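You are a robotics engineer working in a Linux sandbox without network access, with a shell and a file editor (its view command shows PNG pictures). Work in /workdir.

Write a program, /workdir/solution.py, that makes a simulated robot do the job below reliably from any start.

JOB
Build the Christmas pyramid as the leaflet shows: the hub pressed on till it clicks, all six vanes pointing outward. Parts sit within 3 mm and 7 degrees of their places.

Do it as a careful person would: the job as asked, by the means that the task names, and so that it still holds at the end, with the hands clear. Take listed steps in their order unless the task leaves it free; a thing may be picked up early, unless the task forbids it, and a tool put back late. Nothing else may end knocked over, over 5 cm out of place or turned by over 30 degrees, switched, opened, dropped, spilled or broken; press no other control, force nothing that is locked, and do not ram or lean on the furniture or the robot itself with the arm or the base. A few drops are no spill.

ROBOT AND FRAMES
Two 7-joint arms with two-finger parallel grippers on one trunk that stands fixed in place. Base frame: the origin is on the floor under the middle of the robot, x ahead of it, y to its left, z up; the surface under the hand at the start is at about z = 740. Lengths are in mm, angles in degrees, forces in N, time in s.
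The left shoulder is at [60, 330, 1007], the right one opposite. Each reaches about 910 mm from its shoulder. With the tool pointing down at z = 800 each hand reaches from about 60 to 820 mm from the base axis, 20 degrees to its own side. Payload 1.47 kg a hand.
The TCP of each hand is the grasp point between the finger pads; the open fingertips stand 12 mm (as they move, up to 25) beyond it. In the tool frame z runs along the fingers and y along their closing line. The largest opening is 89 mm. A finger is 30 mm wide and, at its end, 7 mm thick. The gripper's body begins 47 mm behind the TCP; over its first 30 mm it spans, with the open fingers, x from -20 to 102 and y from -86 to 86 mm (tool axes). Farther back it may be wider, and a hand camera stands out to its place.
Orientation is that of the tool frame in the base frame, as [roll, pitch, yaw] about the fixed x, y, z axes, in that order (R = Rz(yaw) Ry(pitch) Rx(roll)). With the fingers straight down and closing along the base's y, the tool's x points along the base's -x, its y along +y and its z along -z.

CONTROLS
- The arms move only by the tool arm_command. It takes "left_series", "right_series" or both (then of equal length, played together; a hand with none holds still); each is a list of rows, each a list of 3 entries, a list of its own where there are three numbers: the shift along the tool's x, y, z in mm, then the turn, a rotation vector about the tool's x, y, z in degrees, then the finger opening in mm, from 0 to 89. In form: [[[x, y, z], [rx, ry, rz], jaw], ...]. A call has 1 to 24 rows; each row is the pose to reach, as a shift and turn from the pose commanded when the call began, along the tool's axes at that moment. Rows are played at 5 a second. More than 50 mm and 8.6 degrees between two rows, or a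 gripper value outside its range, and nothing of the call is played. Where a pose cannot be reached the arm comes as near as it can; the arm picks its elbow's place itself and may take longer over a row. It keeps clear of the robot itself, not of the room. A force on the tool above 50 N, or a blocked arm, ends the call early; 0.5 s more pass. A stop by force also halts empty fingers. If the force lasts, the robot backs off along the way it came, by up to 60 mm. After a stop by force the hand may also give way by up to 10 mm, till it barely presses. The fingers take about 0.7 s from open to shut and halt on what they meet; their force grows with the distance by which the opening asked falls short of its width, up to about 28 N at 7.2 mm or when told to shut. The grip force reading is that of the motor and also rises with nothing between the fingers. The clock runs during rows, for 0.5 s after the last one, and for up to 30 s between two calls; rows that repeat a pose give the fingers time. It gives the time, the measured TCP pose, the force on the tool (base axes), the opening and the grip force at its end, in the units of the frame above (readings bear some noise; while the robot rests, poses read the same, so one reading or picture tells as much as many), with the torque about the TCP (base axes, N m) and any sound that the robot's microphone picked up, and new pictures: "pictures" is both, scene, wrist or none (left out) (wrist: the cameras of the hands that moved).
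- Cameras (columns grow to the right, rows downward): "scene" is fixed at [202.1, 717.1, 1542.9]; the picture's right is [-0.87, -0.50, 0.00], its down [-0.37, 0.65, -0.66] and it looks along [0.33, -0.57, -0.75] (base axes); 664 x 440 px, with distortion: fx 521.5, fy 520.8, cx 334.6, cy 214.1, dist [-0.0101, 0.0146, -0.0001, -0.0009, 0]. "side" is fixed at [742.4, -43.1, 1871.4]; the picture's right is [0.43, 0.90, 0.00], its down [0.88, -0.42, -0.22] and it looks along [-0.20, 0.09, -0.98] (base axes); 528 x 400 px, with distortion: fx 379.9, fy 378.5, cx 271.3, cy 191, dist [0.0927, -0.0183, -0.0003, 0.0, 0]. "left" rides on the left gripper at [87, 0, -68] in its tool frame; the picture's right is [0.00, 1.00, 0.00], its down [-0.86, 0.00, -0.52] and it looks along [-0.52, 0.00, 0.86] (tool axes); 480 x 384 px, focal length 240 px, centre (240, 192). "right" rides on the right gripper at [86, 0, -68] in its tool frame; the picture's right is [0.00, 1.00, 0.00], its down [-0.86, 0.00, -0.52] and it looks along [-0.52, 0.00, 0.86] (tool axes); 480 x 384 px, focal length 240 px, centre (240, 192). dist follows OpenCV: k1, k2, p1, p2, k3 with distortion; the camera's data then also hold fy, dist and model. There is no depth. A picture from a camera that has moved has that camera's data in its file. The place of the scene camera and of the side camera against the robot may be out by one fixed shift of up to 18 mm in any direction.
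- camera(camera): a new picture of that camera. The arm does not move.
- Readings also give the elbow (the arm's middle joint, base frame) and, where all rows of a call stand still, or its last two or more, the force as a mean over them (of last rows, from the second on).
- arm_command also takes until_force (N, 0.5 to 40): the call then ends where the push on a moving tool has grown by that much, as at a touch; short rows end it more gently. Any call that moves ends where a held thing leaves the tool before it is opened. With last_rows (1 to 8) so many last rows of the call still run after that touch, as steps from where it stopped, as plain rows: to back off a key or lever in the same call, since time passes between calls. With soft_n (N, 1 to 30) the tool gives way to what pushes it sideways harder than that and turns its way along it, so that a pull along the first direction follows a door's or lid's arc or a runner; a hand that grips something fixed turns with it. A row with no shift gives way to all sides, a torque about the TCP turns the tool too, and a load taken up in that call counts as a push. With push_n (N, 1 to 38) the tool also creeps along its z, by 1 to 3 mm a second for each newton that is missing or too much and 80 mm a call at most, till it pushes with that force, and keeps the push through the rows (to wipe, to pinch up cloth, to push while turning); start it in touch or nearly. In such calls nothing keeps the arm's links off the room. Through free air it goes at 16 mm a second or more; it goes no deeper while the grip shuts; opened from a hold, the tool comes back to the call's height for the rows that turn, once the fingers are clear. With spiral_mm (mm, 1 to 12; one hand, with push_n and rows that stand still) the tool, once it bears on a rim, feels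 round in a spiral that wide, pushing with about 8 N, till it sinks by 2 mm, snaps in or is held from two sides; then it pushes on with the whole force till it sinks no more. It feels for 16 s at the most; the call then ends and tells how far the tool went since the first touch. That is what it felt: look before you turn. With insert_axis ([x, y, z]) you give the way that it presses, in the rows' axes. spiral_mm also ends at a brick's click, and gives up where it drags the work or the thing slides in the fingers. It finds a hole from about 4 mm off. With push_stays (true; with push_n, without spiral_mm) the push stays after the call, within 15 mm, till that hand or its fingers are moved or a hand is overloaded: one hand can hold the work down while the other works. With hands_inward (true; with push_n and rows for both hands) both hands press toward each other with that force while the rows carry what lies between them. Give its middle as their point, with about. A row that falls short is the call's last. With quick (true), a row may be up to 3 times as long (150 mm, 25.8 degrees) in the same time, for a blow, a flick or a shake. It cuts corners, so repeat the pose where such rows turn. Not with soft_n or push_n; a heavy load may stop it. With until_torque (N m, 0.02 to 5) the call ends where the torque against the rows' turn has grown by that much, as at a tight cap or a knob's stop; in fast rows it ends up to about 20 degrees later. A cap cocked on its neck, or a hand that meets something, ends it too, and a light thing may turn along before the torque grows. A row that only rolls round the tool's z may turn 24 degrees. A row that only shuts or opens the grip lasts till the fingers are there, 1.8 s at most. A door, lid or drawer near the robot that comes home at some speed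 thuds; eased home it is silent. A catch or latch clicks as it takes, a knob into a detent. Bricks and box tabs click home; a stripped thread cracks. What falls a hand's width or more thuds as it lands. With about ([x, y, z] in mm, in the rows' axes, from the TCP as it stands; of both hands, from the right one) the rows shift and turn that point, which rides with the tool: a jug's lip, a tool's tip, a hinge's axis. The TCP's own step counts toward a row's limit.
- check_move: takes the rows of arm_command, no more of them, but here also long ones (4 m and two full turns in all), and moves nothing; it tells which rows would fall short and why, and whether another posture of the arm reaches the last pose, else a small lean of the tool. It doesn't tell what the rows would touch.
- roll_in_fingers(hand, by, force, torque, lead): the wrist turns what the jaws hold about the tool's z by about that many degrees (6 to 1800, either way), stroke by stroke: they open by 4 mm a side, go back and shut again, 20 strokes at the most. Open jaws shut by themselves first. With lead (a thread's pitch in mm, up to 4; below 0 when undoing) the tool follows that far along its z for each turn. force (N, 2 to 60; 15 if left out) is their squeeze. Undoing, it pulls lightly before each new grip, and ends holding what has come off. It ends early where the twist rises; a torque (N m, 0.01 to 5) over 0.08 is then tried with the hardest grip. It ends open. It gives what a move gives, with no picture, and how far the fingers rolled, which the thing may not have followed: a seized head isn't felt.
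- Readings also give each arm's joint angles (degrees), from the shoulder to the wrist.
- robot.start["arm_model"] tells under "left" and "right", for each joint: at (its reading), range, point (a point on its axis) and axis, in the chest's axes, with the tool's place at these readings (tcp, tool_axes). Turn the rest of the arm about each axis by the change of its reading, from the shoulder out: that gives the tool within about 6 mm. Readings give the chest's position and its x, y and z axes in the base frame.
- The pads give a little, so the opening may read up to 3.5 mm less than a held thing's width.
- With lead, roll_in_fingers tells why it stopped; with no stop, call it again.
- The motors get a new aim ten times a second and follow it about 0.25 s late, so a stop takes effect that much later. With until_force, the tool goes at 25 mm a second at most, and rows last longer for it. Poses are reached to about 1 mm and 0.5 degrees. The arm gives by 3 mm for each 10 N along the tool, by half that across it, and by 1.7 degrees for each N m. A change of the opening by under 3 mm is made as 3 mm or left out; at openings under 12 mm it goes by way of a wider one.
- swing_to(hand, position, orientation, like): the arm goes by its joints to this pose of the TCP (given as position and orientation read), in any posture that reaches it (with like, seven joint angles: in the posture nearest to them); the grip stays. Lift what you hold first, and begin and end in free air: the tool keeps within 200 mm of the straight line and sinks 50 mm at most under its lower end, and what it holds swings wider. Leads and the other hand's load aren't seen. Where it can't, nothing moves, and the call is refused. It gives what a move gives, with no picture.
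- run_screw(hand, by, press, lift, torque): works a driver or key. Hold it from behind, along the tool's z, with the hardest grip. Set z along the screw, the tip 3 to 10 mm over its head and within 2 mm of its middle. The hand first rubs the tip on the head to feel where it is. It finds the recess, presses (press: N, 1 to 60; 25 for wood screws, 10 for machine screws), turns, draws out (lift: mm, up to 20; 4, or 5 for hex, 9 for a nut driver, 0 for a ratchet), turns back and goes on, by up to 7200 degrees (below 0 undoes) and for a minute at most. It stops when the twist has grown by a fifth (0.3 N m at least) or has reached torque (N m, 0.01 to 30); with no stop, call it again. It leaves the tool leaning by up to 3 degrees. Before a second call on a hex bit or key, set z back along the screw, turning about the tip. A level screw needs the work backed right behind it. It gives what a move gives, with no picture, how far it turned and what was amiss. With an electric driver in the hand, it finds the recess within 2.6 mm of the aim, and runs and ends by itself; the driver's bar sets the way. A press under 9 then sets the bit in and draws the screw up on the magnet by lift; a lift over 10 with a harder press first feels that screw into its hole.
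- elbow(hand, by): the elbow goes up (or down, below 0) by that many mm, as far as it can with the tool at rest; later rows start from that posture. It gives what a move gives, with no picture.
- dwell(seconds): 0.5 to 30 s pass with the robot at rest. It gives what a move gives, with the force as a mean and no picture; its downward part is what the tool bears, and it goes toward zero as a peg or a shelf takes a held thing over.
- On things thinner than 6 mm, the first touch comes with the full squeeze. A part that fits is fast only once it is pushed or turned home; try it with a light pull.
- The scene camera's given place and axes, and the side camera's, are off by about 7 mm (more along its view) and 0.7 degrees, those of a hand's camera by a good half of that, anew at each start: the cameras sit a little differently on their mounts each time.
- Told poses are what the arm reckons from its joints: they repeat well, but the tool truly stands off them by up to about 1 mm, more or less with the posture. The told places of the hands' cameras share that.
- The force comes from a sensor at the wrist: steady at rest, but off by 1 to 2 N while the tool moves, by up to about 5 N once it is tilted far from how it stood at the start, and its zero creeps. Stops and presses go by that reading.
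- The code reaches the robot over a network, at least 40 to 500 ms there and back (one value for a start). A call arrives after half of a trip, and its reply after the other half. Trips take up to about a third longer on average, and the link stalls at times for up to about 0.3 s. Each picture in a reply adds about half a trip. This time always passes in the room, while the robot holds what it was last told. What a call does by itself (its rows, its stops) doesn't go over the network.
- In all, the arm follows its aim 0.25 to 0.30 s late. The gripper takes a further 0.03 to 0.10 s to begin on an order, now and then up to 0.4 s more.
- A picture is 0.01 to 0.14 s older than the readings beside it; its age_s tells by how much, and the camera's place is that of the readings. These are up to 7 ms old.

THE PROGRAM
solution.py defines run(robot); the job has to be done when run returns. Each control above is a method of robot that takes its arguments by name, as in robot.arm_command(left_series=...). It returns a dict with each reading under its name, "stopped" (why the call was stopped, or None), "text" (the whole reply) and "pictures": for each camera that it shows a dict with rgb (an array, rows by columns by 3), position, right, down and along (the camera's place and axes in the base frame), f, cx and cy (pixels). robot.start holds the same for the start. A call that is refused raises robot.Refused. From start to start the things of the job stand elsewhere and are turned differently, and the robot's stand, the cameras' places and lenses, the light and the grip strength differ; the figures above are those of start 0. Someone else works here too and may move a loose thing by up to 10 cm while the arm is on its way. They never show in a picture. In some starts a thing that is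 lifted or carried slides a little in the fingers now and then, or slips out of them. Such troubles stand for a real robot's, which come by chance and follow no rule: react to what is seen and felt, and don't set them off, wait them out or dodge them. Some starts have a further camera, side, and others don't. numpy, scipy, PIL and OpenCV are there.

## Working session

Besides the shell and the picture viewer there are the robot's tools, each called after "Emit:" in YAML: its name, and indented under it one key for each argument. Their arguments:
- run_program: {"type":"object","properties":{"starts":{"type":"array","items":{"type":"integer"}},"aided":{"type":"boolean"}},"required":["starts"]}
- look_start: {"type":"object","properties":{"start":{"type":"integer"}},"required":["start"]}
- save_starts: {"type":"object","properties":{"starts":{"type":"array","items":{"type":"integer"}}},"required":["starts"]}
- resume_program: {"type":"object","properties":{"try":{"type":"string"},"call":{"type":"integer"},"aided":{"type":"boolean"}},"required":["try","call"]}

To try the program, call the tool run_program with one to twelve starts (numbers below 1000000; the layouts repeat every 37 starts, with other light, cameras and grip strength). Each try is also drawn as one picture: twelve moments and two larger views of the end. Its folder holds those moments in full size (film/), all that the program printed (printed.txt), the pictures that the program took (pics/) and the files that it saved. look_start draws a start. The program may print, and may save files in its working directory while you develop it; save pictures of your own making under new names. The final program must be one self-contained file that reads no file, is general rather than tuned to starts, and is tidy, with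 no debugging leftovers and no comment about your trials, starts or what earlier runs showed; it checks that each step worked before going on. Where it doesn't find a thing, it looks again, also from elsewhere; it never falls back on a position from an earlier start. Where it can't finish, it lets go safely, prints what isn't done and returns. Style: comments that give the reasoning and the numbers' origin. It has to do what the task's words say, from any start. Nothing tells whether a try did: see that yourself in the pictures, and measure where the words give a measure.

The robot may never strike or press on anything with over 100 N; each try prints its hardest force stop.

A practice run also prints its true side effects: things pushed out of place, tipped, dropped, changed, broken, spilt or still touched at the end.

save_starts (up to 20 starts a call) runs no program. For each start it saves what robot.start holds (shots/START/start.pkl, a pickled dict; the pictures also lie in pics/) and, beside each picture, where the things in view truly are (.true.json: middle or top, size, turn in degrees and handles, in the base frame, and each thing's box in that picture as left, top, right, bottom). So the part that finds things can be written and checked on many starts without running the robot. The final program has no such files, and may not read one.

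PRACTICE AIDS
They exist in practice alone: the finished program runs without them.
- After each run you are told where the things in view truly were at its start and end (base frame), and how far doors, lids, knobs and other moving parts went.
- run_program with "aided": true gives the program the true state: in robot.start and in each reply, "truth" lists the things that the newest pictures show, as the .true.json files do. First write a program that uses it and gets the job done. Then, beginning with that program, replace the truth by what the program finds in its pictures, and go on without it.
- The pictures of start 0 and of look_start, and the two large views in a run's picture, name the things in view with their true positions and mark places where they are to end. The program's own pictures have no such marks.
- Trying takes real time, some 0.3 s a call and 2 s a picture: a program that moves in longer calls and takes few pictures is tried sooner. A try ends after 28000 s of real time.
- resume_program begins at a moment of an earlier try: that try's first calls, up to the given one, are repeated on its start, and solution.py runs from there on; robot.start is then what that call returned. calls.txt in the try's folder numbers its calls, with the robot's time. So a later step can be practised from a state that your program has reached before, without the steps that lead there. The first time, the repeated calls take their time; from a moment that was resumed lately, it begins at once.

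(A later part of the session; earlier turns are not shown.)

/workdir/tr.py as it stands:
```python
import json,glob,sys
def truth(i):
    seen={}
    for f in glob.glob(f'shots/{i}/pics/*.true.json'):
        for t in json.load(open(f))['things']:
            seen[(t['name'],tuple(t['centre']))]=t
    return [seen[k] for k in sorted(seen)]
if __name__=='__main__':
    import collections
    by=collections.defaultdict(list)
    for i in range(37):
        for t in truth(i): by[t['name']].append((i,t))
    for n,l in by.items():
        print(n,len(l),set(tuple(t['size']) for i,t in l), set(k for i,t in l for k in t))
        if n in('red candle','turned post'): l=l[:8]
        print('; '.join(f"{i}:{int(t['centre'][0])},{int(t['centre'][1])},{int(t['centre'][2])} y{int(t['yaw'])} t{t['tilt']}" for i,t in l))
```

```bash
cd /workdir && cat src/p8_skills.py
```

```text
# ---------------------------------------------------------------------------------------------
# Picking up, handing over, putting in
# ---------------------------------------------------------------------------------------------

TOUCH = 4.0  # a push of this much is a touch; the sensor errs by up to 2 N while the tool moves
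COARSE, FINE = (14, 9, 5, 3, 2), (5, 3, 2, 2)  # how far from the model's outline edges are sought, in pixels
# Where else to try a hole than where it is seen. The parts' chamfers catch it from about 1.2 mm off.
HOPS = [0 * Z] * 2 + [1.4 * heading(a) for a in (0, 180, 90, 270)] + [2.4 * heading(a) for a in (45, 225, 135, 315)]


def off_square(eyes, target, other_eye):
    """Rates eyes by how nearly they look at the target from the same side as another, or from across."""
    return 2.5 * (unit(eyes - target) @ unit(other_eye - target)) ** 2


def turned_like(kind, seat, at):
    """The seat's pose, turned about its axis as near to the part's pose as the part's likeness allows."""
    local = inv(seat) @ at
    yaw = np.degrees(np.arctan2(local[1, 0] - local[0, 1], local[0, 0] + local[1, 1]))
    period = PERIOD[kind]
    return seat @ turn((period * round(yaw / period) if period else yaw) * Z)


class Picker(Planner):
    """The moves that take a part into the fingers, each with the looks that go with it."""

    def lose(self, part, why):
        self.forget(part)
        raise Mishap(f'the {part.kind} {why}')

    def check_neighbours(self, views, place):
        if self.review(views, square_round(place, 180)):
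            raise Mishap('something is no longer where it was')

    def confirm(self, part, view):
        """Measures a loose part in a new view. Its older views count too, as long as they agree."""
        screens = screens_of(self.things, part)
        fresh = max((fit([view], [self.body_of(part)], screens, reaches, spacing=3)[0] for reaches in (FINE, COARSE)), key=merit)
        log('  confirm', part.kind, 'merit %.2f' % merit(fresh), 'moved %.1f' % differ(part.kind, fresh.at, part.at))
        if not self.shows(part.kind, fresh, [view], least=0.35):
            self.lose(part, 'is not where it was')
        agree = differ(part.kind, fresh.at, part.at) < 7
        part.views = [view] + part.views[:4] * int(agree)
        bodies = [fit(part.views, [self.body_of(Thing(part.kind, at))], screens, FINE, slack=0.6, spacing=3)[0]
                  for at in [fresh.at] + look_alikes(part.kind, fresh.at) * (not part.close)]
        # A look-alike has to be clearly better than the pose that earlier views have chosen.
        body = max(bodies, key=lambda body: merit(body) + 0.03 * (body is bodies[0]))
        log('   ', np.round([merit(b) for b in bodies], 2), 'unsure %.2f' % body.unsure(part.shape.middle), np.round(apply(body.at, part.shape.middle), 1), 'tilt %.1f' % angle(body.at[:3, 2], Z))
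        part.at = body.at

    def get_ready(self, hold):
        """Brings the open hand before the part and measures it. Tells whether the plan still fits."""
        arm, part, end = hold.arm, hold.part, hold.end
        part.at = end.at
        if arm.jaw != hold.grip.opening:
            arm.set_jaw(hold.grip.opening)
        self.make_room(arm, end.postures)
        if not part.close:
            eyes = eyes_round(part.middle, (130 + part.shape.radius,), (45, 65, 85))
            costs = 0.7 * off_square(eyes, part.middle, (end.ready @ arm.mount.at)[:3, 3])
            view = self.look_from(arm, eyes, part.middle, costs, sights=apply(part.at, part.shape.centres),
                                  hand_side=-0.7 * end.tool[:3, 0])
            if view:
                self.confirm(part, view)
                self.check_neighbours([view], part.middle)
        if differ(part.kind, part.at, end.at) < 6:
            self.travel(arm, end.postures[1], end.ready)
            self.confirm(part, self.snap(arm))
        part.close = True
        return (differ(part.kind, part.at, end.at) < 6
                and self.obstacles(part).hand_gap(part.at @ hold.grasp, hold.grip.opening) > -1)

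    @staticmethod
    def reach_in(arm, tool, way_out):
        """Brings the open fingers round a part, slowly for the last 5 mm. Tells whether they got there."""
        start = arm.at
        arm.move(pose(max((start - tool)[:3, 3] @ way_out - 5, 20) * way_out) @ tool)
        arm.move(pose(5 * way_out) @ tool, step=5, until_force=TOUCH + 2)
        if not arm.stopped:
            arm.move(tool, step=1.2, until_force=TOUCH)
        short = apart(arm.at, tool)[0]
        log('  reach_in short %.1f' % short, np.round(arm.force, 1))
        if short > 2.5:
            arm.move(start)
        elif arm.stopped:
            arm.shift(0.6 * way_out)
        return short <= 2.5

    @staticmethod
    def pinch(arm, grip):
        """Shuts the fingers. Tells whether they halt at the part's width, less what the pads give."""
        arm.set_jaw(0)
        log('  pinch width %.1f of %.1f' % (arm.width, grip.width), np.round(arm.force, 1))
        return max(grip.width - 3.5, 0.35 * grip.width) < arm.width < grip.width + 2.5

    @staticmethod
    def take(hold, part):
        """Notes the part as held. The fingers have drawn it into their middle plane."""
        arm = hold.arm
        in_hand = inv(arm.at) @ part.at
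        in_hand = pose(-apply(in_hand, hold.grip.patch.mean(0))[1] * Y) @ in_hand
        arm.held, arm.in_hand, arm.hold = part, in_hand, hold
        part.at, part.views, part.close, part.seat = arm.at @ in_hand, [], False, None

    def pick_up(self, hold):
        arm, part, end = hold.arm, hold.part, hold.end
        part.close, part.views = False, []
        if not self.reach_in(arm, part.at @ hold.grasp, end.way_out):
            raise Mishap(f'the fingers met something on their way to the {part.kind}')
        if not self.pinch(arm, hold.grip):
            self.let_go(arm, hold.grip.opening, end.way_out)
            raise Mishap(f'the fingers missed the {part.kind}')
        self.take(hold, part)
        arm.shift(20 * Z, step=4)
        arm.shift((end.rise - 20) * Z)
        self.check_held(arm)

    @staticmethod
    def let_go(arm, opening, way_out):
        arm.held = None
        arm.set_jaw(opening)
        arm.shift(BACK * way_out, step=8)

    @staticmethod
    def held_body(arm, doubt=1.0):
        """A held part can slide and turn in the plane of the pads, but hardly out of it."""
        joint = inv(arm.in_hand) @ pose((fingertip(arm.width) - 10) * Z)
        return Body(arm.held.shape, arm.held.at, doubt * np.array((2.5, 0.7, 2.5, 1.5, 5, 1.5)), joint)

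    def check_fingers(self, arm):
        if arm.emptied:
            part, arm.held = arm.held, None
            self.lose(part, 'has slipped out of the fingers')

    def check_held(self, arm, views=None):
        """Measures the part in the fingers; if it isn't where it was, it is sought slid and turned."""
        self.check_fingers(arm)
        views, screens = views or [self.snap(arm)], screens_of(self.things, arm.held)
        body = max((fit(views, [self.held_body(arm)], screens, reaches, slack=1.0)[0] for reaches in (FINE, COARSE)), key=merit)
        if merit(body) < 0.6:
            bodies = []
            for step in itertools.product((-6, 0, 6), (0,), (0, 7), (0,), (-30, -14, 0, 14, 30), (0,)):
                other = self.held_body(arm, 1.5)
                other.nudge(np.array(step))
                other.guess = other.at
                bodies += fit(views, [other], screens, (12, 7, 3, 2), slack=1.0, spacing=5)
            body = max([body, *bodies], key=lambda other: merit(other) + 0.12 * (other is body))
        log('  held merit %.2f' % merit(body), 'by %.1f' % differ(arm.held.kind, body.at, arm.held.at), np.round(body.strayed(), 1), 'width %.1f' % arm.width)
        if merit(body) > 0.35:
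            self.hold_at(arm, body.at)
        return merit(body) > 0.35

    @staticmethod
    def hold_at(arm, at):
        arm.held.at, arm.in_hand = at, inv(arm.at) @ at

    def hand_over(self, giver, place, meeting):
        """The taker measures the part in the giver's fingers and grips it; only then does the giver let go."""
        taker, part, grip = place.arm, giver.held, giver.hold.grip
        self.make_room(giver, meeting.postures[0])
        self.travel(giver, meeting.postures[0][0], meeting.tools[0][0])
        if taker.jaw != place.grip.opening:
            taker.set_jaw(place.grip.opening)
        self.travel(taker, meeting.postures[1][1], meeting.tools[1][1], others_yield=False)
        self.check_held(giver, [self.snap(giver), self.snap(taker)])
        if not self.hands_fit(giver.at, grip, part.at @ meeting.grasp, place.grip, 1.2):
            raise Mishap(f'the {part.kind} has slid, and the hands no longer fit round it')
        taker.move(part.at @ meeting.grasp @ pose(-40 * Z))
        # Now the part is measured as the taker reckons, which is not quite as the giver does.
        body = fit([self.snap(taker), self.snap(giver)], [Body(part.shape, part.at, (3, 3, 3, 1.5, 1.5, 1.5))],
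                   screens_of(self.things, part), COARSE, slack=1.2)[0]
        log('  taker sees %.2f' % merit(body), np.round(body.strayed(), 1))
        tool = body.at @ meeting.grasp
        taken = merit(body) > 0.35 and self.reach_in(taker, tool, -tool[:3, 2]) and self.pinch(taker, place.grip)
        leaver, opening = (giver, grip.release) if taken else (taker, place.grip.opening)
        if taken:
            giver.held, part.at = None, body.at
            self.take(place, part)
        if leaver.jaw != opening:
            leaver.set_jaw(opening)
        leaver.move(leaver.at @ pose(-30 * Z), step=6, rest=0)
        leaver.move(leaver.at @ pose((30 - STAND_OFF) * Z))
        if not taken:
            raise Mishap(f'the other hand did not get hold of the {part.kind}')
        self.check_held(taker, [self.snap(taker), self.snap(giver)])

    def lay_down(self, arm):
        """Puts the held part on the table, so that it can be taken another way."""
        part, hold = arm.held, self.resting_place(arm)
        if hold is None:
            raise Mishap(f'there is no room to put the {part.kind} down')
        log('  lay_down at', np.round(hold.end.at[:3, 3]))
        self.make_room(arm, hold.end.postures)
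        self.travel(arm, hold.end.postures[2], hold.end.top)
        self.check_held(arm)
        tool = hold.end.at @ inv(arm.in_hand)
        arm.move(pose(6 * Z) @ tool, step=6, until_force=TOUCH)
        if not arm.stopped:
            arm.move(pose(-5 * Z) @ tool, step=0.8, until_force=TOUCH - 1)
        self.let_go(arm, hold.grip.opening, hold.end.way_out)


class Fitter(Picker):
    """The moves that put a held part into its seat, while the free hand watches from the side."""

    def supports(self, seat):
        """What a part meets on its way into the seat."""
        kinds = {'bar': ('base', 'post', 'spindle'), 'hub': ('spindle', 'bar')}.get(seat.kind, (seat.host,))
        return [thing for kind in kinds for thing in self.built(kind)]

    def post_watch(self, arm, end):
        """Sends the free hand to where it sees the hole from the side, and returns its picture."""
        helper, seat = self.other(arm), end.seat
        mouth = end.at[:3, 3] + seat.depth * Z
        hover = pose((seat.depth + HOVER) * Z) @ end.tool
        eyes = eyes_round(mouth, (125, 170, 240), (20, 35, 50))
        costs = off_square(eyes, mouth, (hover @ arm.mount.at)[:3, 3]) + norm(eyes - mouth) / 70 + 0.8 * (unit(eyes - mouth)[:, 2] < 0.4)
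        sights = mouth + np.array([(0, 0, HOVER + 3), (0, 0, HOVER + 12), *(ring(5, 1, sides=4))])
        if helper.jaw != OPEN:
            helper.set_jaw(OPEN)
        return self.look_from(helper, eyes, mouth + 10 * Z, costs, sights=sights, keep_off=end.postures,
                              screens=[*arm.screens(hover), (HOUSING, hover)])

    def measure(self, views, things, reaches, arm=None):
        """Measures built things together, and with them the part that an arm holds. Returns the bodies."""
        bodies = [self.body_of(thing) for thing in things] + ([self.held_body(arm)] if arm else [])
        fit(views, bodies, screens_of(self.things, *things, arm and arm.held), reaches, slack=1.2, spacing=3)
        for thing, body in zip(things, bodies):
            if merit(body) > 0.35:
                self.update(thing, body.at)
        if arm and merit(bodies[-1]) > 0.35:
            self.hold_at(arm, bodies[-1].at)
        return bodies

    def both_views(self, arm):
        return [self.snap(arm)] + ([self.snap(self.other(arm))] if self.watching else [])

    def check_work(self, arm, seat, reaches):
        """Measures the held part together with what it goes into."""
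        self.check_fingers(arm)
        views = self.both_views(arm)
        bodies = self.measure(views, self.supports(seat), reaches, arm)
        log('  work', np.round([merit(b) for b in bodies], 2), 'unsure %.2f %.2f' % (bodies[-1].unsure(0 * Z), bodies[0].unsure(seat.on_host[:3, 3])),
            'slip', np.round(bodies[-1].strayed(), 1))
        if merit(bodies[-1]) < 0.5 and self.check_held(arm, views):
            self.measure(views, self.supports(seat), FINE, arm)
        distance, degrees = apart(inv(arm.in_hand), self.grasp)
        if distance > 6 or degrees > 7:
            raise Mishap(f'the {seat.kind} has slid in the fingers')

    def target(self, seat, at, height):
        """The part's pose at a height over its seat. The bar goes by the rod first, and then by the pegs."""
        goal = turned_like(seat.kind, self.seat_pose(seat), at)
        if seat.kind == 'bar':
            pegs = np.array([apply(post.at, 150 * Z) for post in self.built('post')])
            middle = apply(self.built('spindle')[0].at, 186 * Z) if height > 30 else pegs.mean(0)
            goal = turned_like('bar', pose((*middle[:2], goal[2, 3])) @ turn(azimuth(pegs[0] - pegs[1]) * Z), at)
        return goal @ pose(height * Z)

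    def height(self, arm, seat):
        return apply(inv(self.seat_pose(seat)), arm.held.at[:3, 3])[2]

    def line_up(self, arm, seat, height, hop=0 * Z):
        """Brings the part over its hole. Returns by how much it was off."""
        goal = self.target(seat, arm.held.at, height)
        off = apply(inv(goal), arm.held.at[:3, 3])
        log('  line_up off', np.round(off, 2), np.round(rotvec(inv(goal) @ arm.held.at), 1))
        arm.go_exactly(pose(hop) @ goal @ inv(arm.in_hand), step=4)
        return norm(off[:2])

    def lower(self, arm, seat, height, force=TOUCH):
        """Lowers the part by feel, at 5 mm a second, to a height over its seat."""
        arm.shift((height - self.height(arm, seat)) * self.seat_pose(seat)[:3, 2], step=1.0, until_force=force)
        log('  lower to %.1f got %.1f' % (height, self.height(arm, seat)), np.round(arm.force, 1))
        self.check_fingers(arm)

    def thread(self, arm, seat, mouth, floor):
        """Gets the part into the mouth of its hole and on toward the floor, both given as heights over the seat."""
        for attempt, hop in enumerate(HOPS):
            for _ in range(0 if attempt else 3):
                if self.line_up(arm, seat, mouth + 3) < 0.5:
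                    break
                self.check_work(arm, seat, FINE)
            if attempt:
                self.line_up(arm, seat, mouth + 3, hop)
            self.rest_force = arm.force
            self.lower(arm, seat, floor)
            self.check_work(arm, seat, FINE)
            log('  height %.1f' % self.height(arm, seat))
            if self.height(arm, seat) < mouth - 3.5:
                return
            arm.shift(4 * Z, step=2)
        raise Mishap(f'the {seat.kind} does not find its hole')

    def press(self, arm, seat, floor, force):
        """Gives way sideways, by the arm's 0.15 mm for each N, and then pushes on."""
        arm.shift(0.15 * (arm.force - self.rest_force) * (1, 1, 0))
        self.lower(arm, seat, floor, force)
        self.check_work(arm, seat, FINE)
        log('  height %.1f' % self.height(arm, seat))

    def insert(self, arm, seat):
        """Brings the held part from over its hole into its seat."""
        if seat.kind == 'bar':
            self.thread(arm, seat, seat.depth, 21)
            if self.height(arm, seat) > 24:
                self.press(arm, seat, 21, 15)
        self.thread(arm, seat, 16.4 if seat.kind == 'bar' else seat.depth, -1.5)
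        if seat.kind == 'hub':
            self.press(arm, seat, -15, 36)
        for force in (10, 20):
            if self.height(arm, seat) > 1.2:
                self.press(arm, seat, -4, force)

    def put_in(self, hold):
        arm, part, end, seat = hold.arm, hold.part, hold.end, hold.end.seat
        helper, host = self.other(arm), self.host(seat)
        view = self.post_watch(arm, end)
        if view:
            bodies = self.measure([view], self.supports(seat), COARSE)
            log('  host', np.round([merit(b) for b in bodies], 2), np.round(bodies[0].strayed(), 1), 'eye', np.round(view.eye - end.at[:3, 3]))
            self.check_neighbours([view], host.middle)
        stood = helper.at
        self.travel(arm, end.postures[2], end.top)
        if apart(helper.at, stood)[0] > 5 or not view:
            view = self.post_watch(arm, end)
        self.watching, self.grasp = bool(view), hold.grasp
        arm.move(self.target(seat, part.at, seat.depth + HOVER + 12) @ inv(arm.in_hand), step=10)
        self.check_work(arm, seat, COARSE)
        self.insert(arm, seat)
        part.seat = seat
        self.let_go(arm, hold.grip.release, end.way_out)
        self.check_seated(part, self.both_views(arm))

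    def check_seated(self, part, views):
        """Measures a part in its seat; where that leaves a doubt, the hands look from other sides too."""
        seat = part.seat
        for again in (False, True):
            if again:
                views = views + self.look_round(part.middle, 2, (150, 220), (25, 45, 65), apply(part.at, part.shape.centres))
            body = self.measure(views, [*self.supports(seat), part], FINE)[-1]
            local = inv(turned_like(part.kind, self.seat_pose(seat), part.at)) @ part.at
            log('  seated merit %.2f' % merit(body), np.round(local[:3, 3], 1), np.round(rotvec(local), 1))
            if merit(body) > 0.45 - 0.1 * again and self.sits(part.kind, part.at, seat):
                return
        self.lose(part, 'is not in its seat')


# ---------------------------------------------------------------------------------------------
# The job
# ---------------------------------------------------------------------------------------------

class Builder(Fitter):
    """Takes one step at a time, each chosen from how things then stand, so a mishap just leads to other steps."""

    def fetch(self, kind):
        """Picks up a part. Where none can go straight to a seat, one is fetched to be put down elsewhere."""
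        picks = [hold for part in self.all_of(kind) if not part.seat for hold in self.picks(part)]
        plan = self.plan(picks, kind)
        if plan:
            log(kind, 't=%.0f cpu %.0f' % (self.robot.t, _time.process_time()), show(plan), np.round(plan.pick.part.middle), 'tilt %.0f' % plan.pick.part.tilt)
        hold = plan.pick if plan else next((hold for hold in sorted(picks, key=lambda hold: hold.weakness + hold.least) if hold.end), None)
        if hold is None:
            raise Mishap(f'no {kind} can be gripped')
        self.trying = hold
        if self.get_ready(hold):
            self.pick_up(hold)

    def deliver(self, arm):
        self.check_fingers(arm)
        plan = self.plan_from_hand(arm)
        log(' deliver', plan and show(plan))
        if plan is None:
            self.lay_down(arm)
        elif plan.meeting:
            self.trying = plan.place
            self.hand_over(arm, plan.place, plan.meeting)
        else:
            self.put_in(plan.place)
            self.failed = []

    def back_off(self, arm):
        """Takes a hand out of a tight place: upward with a part, or else the roomiest way."""
        obstacles = self.obstacles()

        def gap(shift):
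            tool = pose(shift) @ arm.at
            return min(obstacles.hand_gap(tool, arm.width), obstacles.load_gap(arm.held, tool @ arm.in_hand) if arm.held else ROOMY)

        if gap(0 * Z) < 12:
            ways = [Z] if arm.held else [-arm.at[:3, 2], unit(Z - arm.at[:3, 2]), Z]
            arm.shift(BACK * max(ways, key=lambda way: sum(gap(way * far) for far in (5, 12, 25, BACK))), step=5)

    def recover(self):
        self.failed += filter(None, [self.trying])
        self.trying = None
        for arm in self.arms:
            if arm.held and arm.emptied:
                self.forget(arm.held)
                arm.held = None
            self.back_off(arm)
            if arm.held and not arm.emptied:
                self.check_held(arm)

    def undone(self):
        return [kind for kind in ORDER if len(self.built(kind)) < sum(seat.kind == kind for seat in SEATS)]

    def step(self):
        """Does the next thing that is due. Tells whether there is more to do."""
        holder = next((arm for arm in self.arms if arm.held), None)
        kind = next(iter(self.undone()), None)
        if holder:
            self.deliver(holder)
        elif kind is None:
            return False
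        elif self.last_seen is not None or self.missing('base') or self.missing(kind):
            self.searches += 1
            log('search', [k for k in SHAPES if self.missing(k)])
            self.search(self.searches)
            log(' found; missing', [k for k in SHAPES if self.missing(k)])
            if self.missing('base') or self.missing(kind):
                raise Mishap(f'the {"base" if self.missing("base") else kind} is not to be found')
        else:
            self.fetch(kind)
        return True

    def build(self):
        self.trying, self.searches, mishaps = None, 0, 0
        self.first_look()
        for _ in range(150):
            try:
                if not self.step():
                    break
            except Mishap as mishap:
                log('MISHAP', mishap)
                mishaps += 1
                if mishaps > 8:
                    break
                self.recover()
        print(len([t for t in self.things if t.seat]), 'seated;', mishaps, 'mishaps')


def run(robot):
    Builder(robot).build()
```

```bash
cd /workdir && cat src/p6_stock.py rec.py rp.py
```

```text
# ---------------------------------------------------------------------------------------------
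# Knowing where everything is
# ---------------------------------------------------------------------------------------------

ORDER = ('spindle', 'fir', 'post', 'bar', 'candle', 'hub', 'vane')  # the leaflet's steps 2 to 8
TABLE_DEPTH = 690.0  # from the wall to the near edge, as measured; only used to aim the cameras


class Seat:
    """A place for a part on its host, and how far the part sinks into it (`depth`)."""

    def __init__(self, kind, host, place, depth, yaw=0.0):
        self.kind, self.host, self.depth = kind, host, depth
        self.on_host = pose(place) @ turn(yaw * Z)


# The yaws are those of the leaflet's view from above.
SEATS = [Seat('spindle', 'base', (0, 0, BASE_TOP - 18), 18, yaw=30),
         *(Seat('fir', 'spindle', FIR_CIRCLE * heading(a) + (PLATTER_TOP - 10) * Z, 10) for a in (0, 120, 240)),
         *(Seat('post', 'base', (x, 0, BASE_TOP - 17), 17) for x in (POST_X, -POST_X)),
         Seat('bar', 'base', (0, 0, BASE_TOP + 121), 47),
         *(Seat('candle', 'base', (*cup, 26), 14) for cup in CUPS),
         Seat('hub', 'spindle', (0, 0, 168), 18, yaw=30),
         *(Seat('vane', 'hub', SLOT_CIRCLE * heading(a) + (HUB_TOP - 12) * Z, 12, yaw=a) for a in range(0, 360, 60))]


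def off_seat(kind, at, seat):
    """How far a part is from a seat's pose, in mm and degrees; it may be turned as its likeness allows."""
    local = inv(seat) @ at
    period = PERIOD[kind] if kind in ('bar', 'vane') else 0
    yaw = abs((azimuth(local[:3, 0]) + period / 2) % period - period / 2) if period else 0
    return norm(apply(local, SHAPES[kind].middle) - SHAPES[kind].middle), np.hypot(angle(local[:3, 2], Z), yaw)


def coloured(kind, at, views, things=()):
    return cover(kind, at[None, :3, :3], at[None, :3, 3], views, [evidence(view, MAIN_COLOUR[kind], things) for view in views])[0]


def square_round(point, half):
    return point[:2] + [[-half], [half]]


def within(point, bounds):
    return ((point[:2] > bounds[0]) & (point[:2] < bounds[1])).all()


def eyes_round(target, distances, elevations, step=20):
    return np.array([target + distance * (np.cos(up) * heading(a) + np.sin(up) * Z)
                     for distance in distances for up in np.radians(elevations) for a in range(0, 360, step)])


class Watcher(Mover):
    """Keeps the list of things true to what the cameras show."""

    def __init__(self, robot):
        super().__init__(robot)
        self.table, self.finger_views = None, {}
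        self.last_seen = None  # where a thing was that has gone

    def all_of(self, kind):
        return [thing for thing in self.things if thing.kind == kind]

    def built(self, kind):
        return [thing for thing in self.all_of(kind) if thing.seat or kind in SLABS]

    def missing(self, kind):
        return (1 if kind in SLABS else sum(seat.kind == kind for seat in SEATS)) - len(self.all_of(kind))

    def host(self, seat):
        return next(iter(self.built(seat.host)), None)

    def seat_pose(self, seat):
        return self.host(seat).at @ seat.on_host

    def free_seats(self, kind):
        return [seat for seat in SEATS if seat.kind == kind and self.host(seat)
                and not any(thing.seat is seat for thing in self.things)]

    def riders(self, host):
        return [thing for thing in self.things if thing.seat and self.host(thing.seat) is host]

    def update(self, thing, at):
        """Takes a new pose for a thing; what is built onto it goes along."""
        at = flat_on_table(at) if thing.kind in SLABS else squared(at)
        for rider in self.riders(thing):
            self.update(rider, at @ inv(thing.at) @ rider.at)
        thing.at = at

    def forget(self, thing):
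        for rider in self.riders(thing):
            self.forget(rider)
        if thing in self.things:
            self.things.remove(thing)
            self.last_seen = thing.middle

    def body_of(self, thing):
        """The thing as a body to measure, as free to move as its place lets it be."""
        yaw = 8 if PERIOD.get(thing.kind) else 0.1
        if thing.kind in SLABS:
            return Body(thing.shape, thing.at, (4, 4, 1, 0.15, 0.15, 3))
        if thing.seat:
            return Body(thing.shape, thing.at, (2.5, 2.5, 2, 2, 2, yaw), pose(5 * Z))
        tilt = 1 if thing.tilt < 3 else 4
        return Body(thing.shape, thing.at, (3, 3, 3, tilt, tilt, yaw))

    def calibrate(self):
        """Finds each hand camera's true place from the outlines of its own fingers at three openings."""
        views = []
        for opening in (25, 55, OPEN):
            rows = [[[0, 0, 0], [0, 0, 0], opening]] * 2
            reply = self.robot.arm_command(left_series=rows, right_series=rows, pictures='none')
            for arm in self.arms:
                arm.read(reply)
            for arm in self.arms:
                picture, width = self.robot.camera(camera=arm.side)['pictures'][arm.side], round(arm.width, 1)
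                views.append(self.view_of(arm, picture))
                self.finger_views[View(picture, np.eye(4), arm.mount, [(links(width), np.eye(4))], arm.cloth)] = pads(width)
        self.fit_mounts([], [], (24, 16, 10, 6, 3, 2))
        return views[-2:]

    def fit_mounts(self, views, things, reaches):
        """The fingers fix a camera's place well but its aim less so; large things seen from all round fix that."""
        fingers = Body(pads(OPEN), np.eye(4), np.full(6, 0.001))
        fingers.shape_in = self.finger_views.get
        bodies = [Body(thing.shape, thing.at, (5, 5, 0.5, 0.1, 0.1, 2)) for thing in things]
        for body in bodies:
            body.shape_in = dict.fromkeys(views, body.shape).get
        fit([*self.finger_views, *views], [fingers, *bodies], reaches=reaches,
            slack=[0.001] * len(self.finger_views) + [0.3] * len(views), mounts=[arm.mount for arm in self.arms])
        for thing, body in zip(things, bodies):
            self.update(thing, body.at)

    def look_or_clear(self, arm, *where, **wishes):
        """As look_from; if the other arm is in the way, it goes home first."""
        view = self.look_from(arm, *where, **wishes)
        if view is None and self.park(self.other(arm)):
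            view = self.look_from(arm, *where, **wishes)
        return view

    def survey(self, shift=0.0):
        """Pictures of the whole table from 380 mm over it, each arm taking its own side.

        The gripper is held on a different side for each, which shows up errors in the camera's aim.
        """
        views, wall, middle = [], self.table[1, 0], self.table[:, 1].mean()
        for arm in self.arms:
            out = np.sign(arm.chain.shoulder[1]) * Y
            if arm.jaw != OPEN:
                arm.set_jaw(OPEN)
            for before, aside, hand_side in ((420, 110, -out), (610, 120, -X), (610, 370, -X), (400, 380, out)):
                target = np.array([wall - before + 40 + shift, middle, TABLE]) + (aside + shift) * out
                eyes = [target + (-back, 0, 380) for back in (40, 120, 200)]
                views.append(self.look_or_clear(arm, eyes, target, (0, 1, 2), hand_side=1.5 * hand_side))
        return [view for view in views if view]

    def look_round(self, target, count, distances, elevations, sights=None):
        """Pictures of a place from sides that differ, each by whichever free hand has the better view."""
        views, eyes = [], eyes_round(target, distances, elevations, 30)
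        free = [arm for arm in self.arms if not arm.held]
        for _ in range(count):
            costs = norm(eyes - target) / 150
            for view in views:
                costs = costs + 4 * ramp(unit(eyes - target) @ unit(view.eye - target), 0.3, 1)
            arm = min(free, key=lambda arm: next(self.viewpoints(arm, eyes, target, costs, sights), (np.inf,))[0])
            if arm.jaw != OPEN:
                arm.set_jaw(OPEN)
            views += filter(None, [self.look_or_clear(arm, eyes, target, costs, sights=sights)])
        return views

    def search(self, turn_):
        """Looks for what is missing: round where it was last seen, and then over the whole table."""
        def sought():
            return any(self.missing(kind) for kind in (*ORDER, 'base'))

        if self.last_seen is not None:
            spot, self.last_seen = np.r_[self.last_seen[:2], TABLE + 30], None
            views = self.look_round(spot, 4, (330, 400), (50, 65, 80))
            bounds = np.clip(square_round(spot, 200), *self.table)
            self.review(views, bounds)
            self.find_missing(views, bounds)
            if sought():
                self.find_missing(views, bounds, top=TABLE + 230)
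        if sought():
            views = self.survey(shift=(40, -40, 80, -80)[turn_ % 4])
            self.review(views, self.table)
            self.find_missing(views, self.table)
        self.last_seen = None

    def first_look(self):
        views = self.calibrate()
        self.table = find_table(views)
        if self.table is None:
            raise Mishap('the table is not to be seen')
        self.wall = self.table[1, 0] - 150  # the leaflet's upper edge is some 100 mm from the wall
        views += self.survey()
        self.table = find_table(views)
        self.find_slabs(views)
        self.fit_mounts(views, [thing for thing in self.things if thing.kind != 'leaflet'], (6, 4, 3, 2, 2))
        self.find_missing(views, self.table)
        self.lowest = TABLE
        if not self.missing('leaflet'):
            self.wall = self.table[1, 0] - 10

    def find_slabs(self, views):
        for kind in ('leaflet', 'base', 'dark board', 'light board'):
            found = self.missing(kind) and find_slab(kind, views, self.things, self.table)
            if found:
                self.things.append(found)

    def find_seated(self, views):
        """Finds parts that are in their seats already."""
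        for kind in ORDER:
            for seat in self.free_seats(kind):
                at = self.seat_pose(seat)
                near = best_views(views, apply(at, SHAPES[kind].middle), 4)
                if near and self.missing(kind):
                    body = best_fit(kind, [at], near, screens_of(self.things))
                    if self.shows(kind, body, near) and self.sits(kind, body.at, seat):
                        self.things.append(Thing(kind, body.at, near))
                        self.things[-1].seat = seat

    def sits(self, kind, at, seat):
        distance, degrees = off_seat(kind, at, self.seat_pose(seat))
        return distance < 4 and degrees < 7

    def shows(self, kind, body, views, least=0.5):
        """Whether the body's outline lies on edges, and its colour within them."""
        return merit(body) > least and coloured(kind, body.at, views) > -0.1

    def review(self, views, bounds):
        """Forgets the things within bounds that the views show to be gone. Tells whether there were any."""
        count = len(self.things)
        for thing in [thing for thing in self.things if thing.kind != 'leaflet' and within(thing.middle, bounds)]:
            near = best_views(views, thing.middle, 3)
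            others = [other for other in self.things if other is not thing]
            if not near or thing not in self.things or any(thing is arm.held for arm in self.arms):
                continue
            if thing.kind in SLABS or coloured(thing.kind, thing.at, near, others) < -0.3:
                body = fit(near, [self.body_of(thing)], screens_of(others), (6, 4, 2), slack=0.5, spacing=6)[0]
                log('  review', thing.kind, 'support %.2f length %.0f' % (body.support, body.length))
                if body.support < 0.35 and body.length > (400 if thing.kind in SLABS else 40):
                    self.forget(thing)
        return len(self.things) < count

    def find_missing(self, views, bounds, top=TABLE + 60):
        self.find_slabs(views)
        self.find_seated(views)
        for kind in MAIN_COLOUR:
            if kind == 'post':
                self.find_posts_on_board(views)
            if self.missing(kind):
                self.things += find_parts(kind, self.missing(kind), views, self.things, bounds, top)

    def find_posts_on_board(self, views):
        """Posts have the light board's colour, so they are sought by their edges at its holes."""
        found = []
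        for board, way, hole in itertools.product(self.all_of('light board') * bool(self.missing('post')), (1, -1), POST_HOLES):
            at = board.at @ pose((*np.multiply(way, hole), BOARD_TOP - POST_HOLE_DEPTH))
            near = best_views(views, apply(at, SHAPES['post'].middle), 5)
            if near:
                body = fit(near, [Body(SHAPES['post'], at, (1.5, 1.5, 1, 0.7, 0.7, 0.1))], screens_of(self.things), (4, 3, 2), 0.4, 3)[0]
                found.append((merit(body), Thing('post', body.at, near)))
        for worth, post in sorted(found, key=lambda pair: -pair[0]):
            TRACE.append(('post', worth))
            if worth > 0.5 and self.missing('post') and all(norm(post.middle - other.middle) > 20 for other in self.all_of('post')):
                self.things.append(post)



# ---- development recorder ----
import pickle as _pickle, time as _time, sys as _sys
np.set_printoptions(precision=2, suppress=True, linewidth=200)
_logf = []
def log(*a):
    if not _logf: _logf.extend([open('log.txt', 'w'), open('states.pkl', 'wb')])
    if not _M: return
    m = _M[-1]; n = getattr(m.robot, 'n', 0)
    print(n, ' '.join(' '.join(str(x) for x in a).split()), file=_logf[0], flush=True)
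    _pickle.dump(dict(n=n, label=str(a[0]), things=[(t.kind, t.at, SEATS.index(t.seat) if t.seat else None) for t in m.things], table=m.table,
                      arms=[(b.mount.at, b.joints, b.at, b.width, m.things.index(b.held) if b.held in m.things else None) for b in m.arms]), _logf[1]); _logf[1].flush()
_M = []
_init = Mover.__init__
def _i(s, robot): _init(s, robot); _M.append(s)
Mover.__init__ = _i
def _sh(h): return f"{h.arm.side[0]}w{h.grip.width:.0f}l{h.lean}t{angle(h.end.tool[:3,2],-Z):.0f}({h.weakness:.1f},{h.cost:.1f})"
def show(p): return f"{p.cost:.1f} "+_sh(p.pick)+('=>' if p.meeting else '-')+_sh(p.place)
class Recorder:
    def __init__(s, robot):
        s.r = robot; s.start = robot.start; s.Refused = robot.Refused; s.f = open('rec.pkl', 'wb'); s.n = 0; s.t = 0
        s.put(('start', {}, robot.start))
    def put(s, x):
        n, k, r = x
        if isinstance(r, dict):
            r = dict(r); r['pictures'] = {c: {**p, 'rgb': cv2.imencode('.png', p['rgb'])[1]} for c, p in (r.get('pictures') or {}).items() if c in ('left', 'right')}
        _pickle.dump((n, k, r, _time.process_time()), s.f); s.f.flush()
    def __getattr__(s, name):
        def call(**k):
            s.n += 1
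            try: r = getattr(s.r, name)(**k)
            except s.Refused as e:
                s.put((name, k, str(e))); raise
            s.t = r.get('t', s.t); s.put((name, k, r)); return r
        return call
_run = run
def run(robot):
    _run(Recorder(robot))
from dev import *
from tr import truth
def load(run):
    out=[];f=open(f'/workdir/runs/{run}/rec.pkl','rb')
    while True:
        try: out.append(pickle.load(f))
        except (EOFError,pickle.UnpicklingError): return out
def unpack(r):
    r=dict(r);r['pictures']={c:{**p,'rgb':cv2.imdecode(p['rgb'],1)} for c,p in r['pictures'].items()};return r
def views_of(run,upto=None):
    """Mover after calibration, and all later views, by call number"""
    rec=load(run);rb=Replay(rec);m=Watcher(rb);vs={-k-1:v for k,v in enumerate(m.calibrate())}
    for n,(name,k,r,_) in enumerate(rec):
        if n<=rb.n or isinstance(r,str) or (upto and n not in upto and name=='camera'): continue
        if name=='camera': a=m.arms[k['camera']=='right'];vs[n]=m.view_of(a,unpack(r)['pictures'][a.side])
        elif 'left_position' in r:
            for a in m.arms: a.read(r)
    return m,vs
class End(BaseException): pass
class Replay:
    class Refused(Exception): pass
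    def __init__(s,rec,stop=None): s.rec=rec;s.start=unpack(rec[0][2]);s.n=0;s.stop=stop or len(rec)
    def __getattr__(s,name):
        def call(**k):
            s.n+=1
            if s.n>=s.stop: raise End()
            n,kk,r,_=s.rec[s.n]
            if n!=name: raise End(f'diverged at {s.n}: {n} vs {name}')
            if isinstance(r,str): raise s.Refused(r)
            return unpack(r)
        return call
def states(run):
    out=[];f=open(f'/workdir/runs/{run}/states.pkl','rb')
    while True:
        try: out.append(pickle.load(f))
        except (EOFError,pickle.UnpicklingError): return out
class Run:
    """m at a state; views by call number"""
    def __init__(s,run):
        from fake import Fake
        s.rec=load(run);s.st=states(run);s.m=Builder(Fake(unpack(s.rec[0][2])));s.at(s.st[0]['n'])
    def at(s,n,k=-1):
        st=[x for x in s.st if x['n']<=n];st=[x for x in st if x['n']==st[-1]['n']][k];m=s.m;m.things=[]
        for kind,at,seat in st['things']: m.things.append(Thing(kind,at));m.things[-1].seat=None if seat is None else SEATS[seat]
        m.table=st['table'];m.lowest=TABLE;m.wall=m.table[1,0]-10
        for a,(mo,j,at,w,h) in zip(m.arms,st['arms']):
            a.mount.at=mo;a.joints=j;a.at=at;a.width=w;a.held=None if h is None else m.things[h]
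            if a.held: a.in_hand=inv(at)@a.held.at;a.hold=Hold(a,a.held,min((g for g in GRIPS if g.kind==a.held.kind),key=lambda g:abs(g.width-w)),0,inv(a.in_hand),0,[],None)
        return m
    def view(s,n):
        name,k,r,_=s.rec[n];m=s.m;keep=[(a.at,a.joints,a.width,a.held) for a in m.arms]
        prev=next(x[2] for x in s.rec[n::-1] if not isinstance(x[2],str) and 'left_position' in x[2])
        for a in m.arms: a.held=None;a.read(prev)
        a=m.arms[k['camera']=='right'];v=m.view_of(a,unpack(r)['pictures'][a.side])
        for a,x in zip(m.arms,keep): a.at,a.joints,a.width,a.held=x
        return v
    def last(s,n):
        """the pictures just before call n (inclusive)"""
        out=[]
        while s.rec[n][0] in('camera','dwell'): out=[n]*(s.rec[n][0]=='camera')+out;n-=1
        return out
    def show(s,ns,kinds=None,size=300,pad=25):
        ims=[];labels=[]
        for n in ns:
            m=s.at(n);T=[a.held for a in m.arms if a.held] if kinds is None else [t for t in m.things if t.kind in kinds]
            for c in s.last(n):
                v=s.view(c);ims.append(draw(v,[(t.shape,t.at) for t in T],screens_of(m.things,*T),size=size,pad=pad));labels.append(c)
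        return ims,labels



def frames(run,stop=None):
    """replays with the present code; returns locals of each frame at the first exception"""
    rb=Replay(load(run),stop);rb.t=0;m=Builder(rb)
    try: m.build()
    except BaseException as e:
        print(repr(e));tb=e.__traceback__;out={}
        while tb: out[tb.tb_frame.f_code.co_name]=dict(tb.tb_frame.f_locals);tb=tb.tb_next
        return m,out
```

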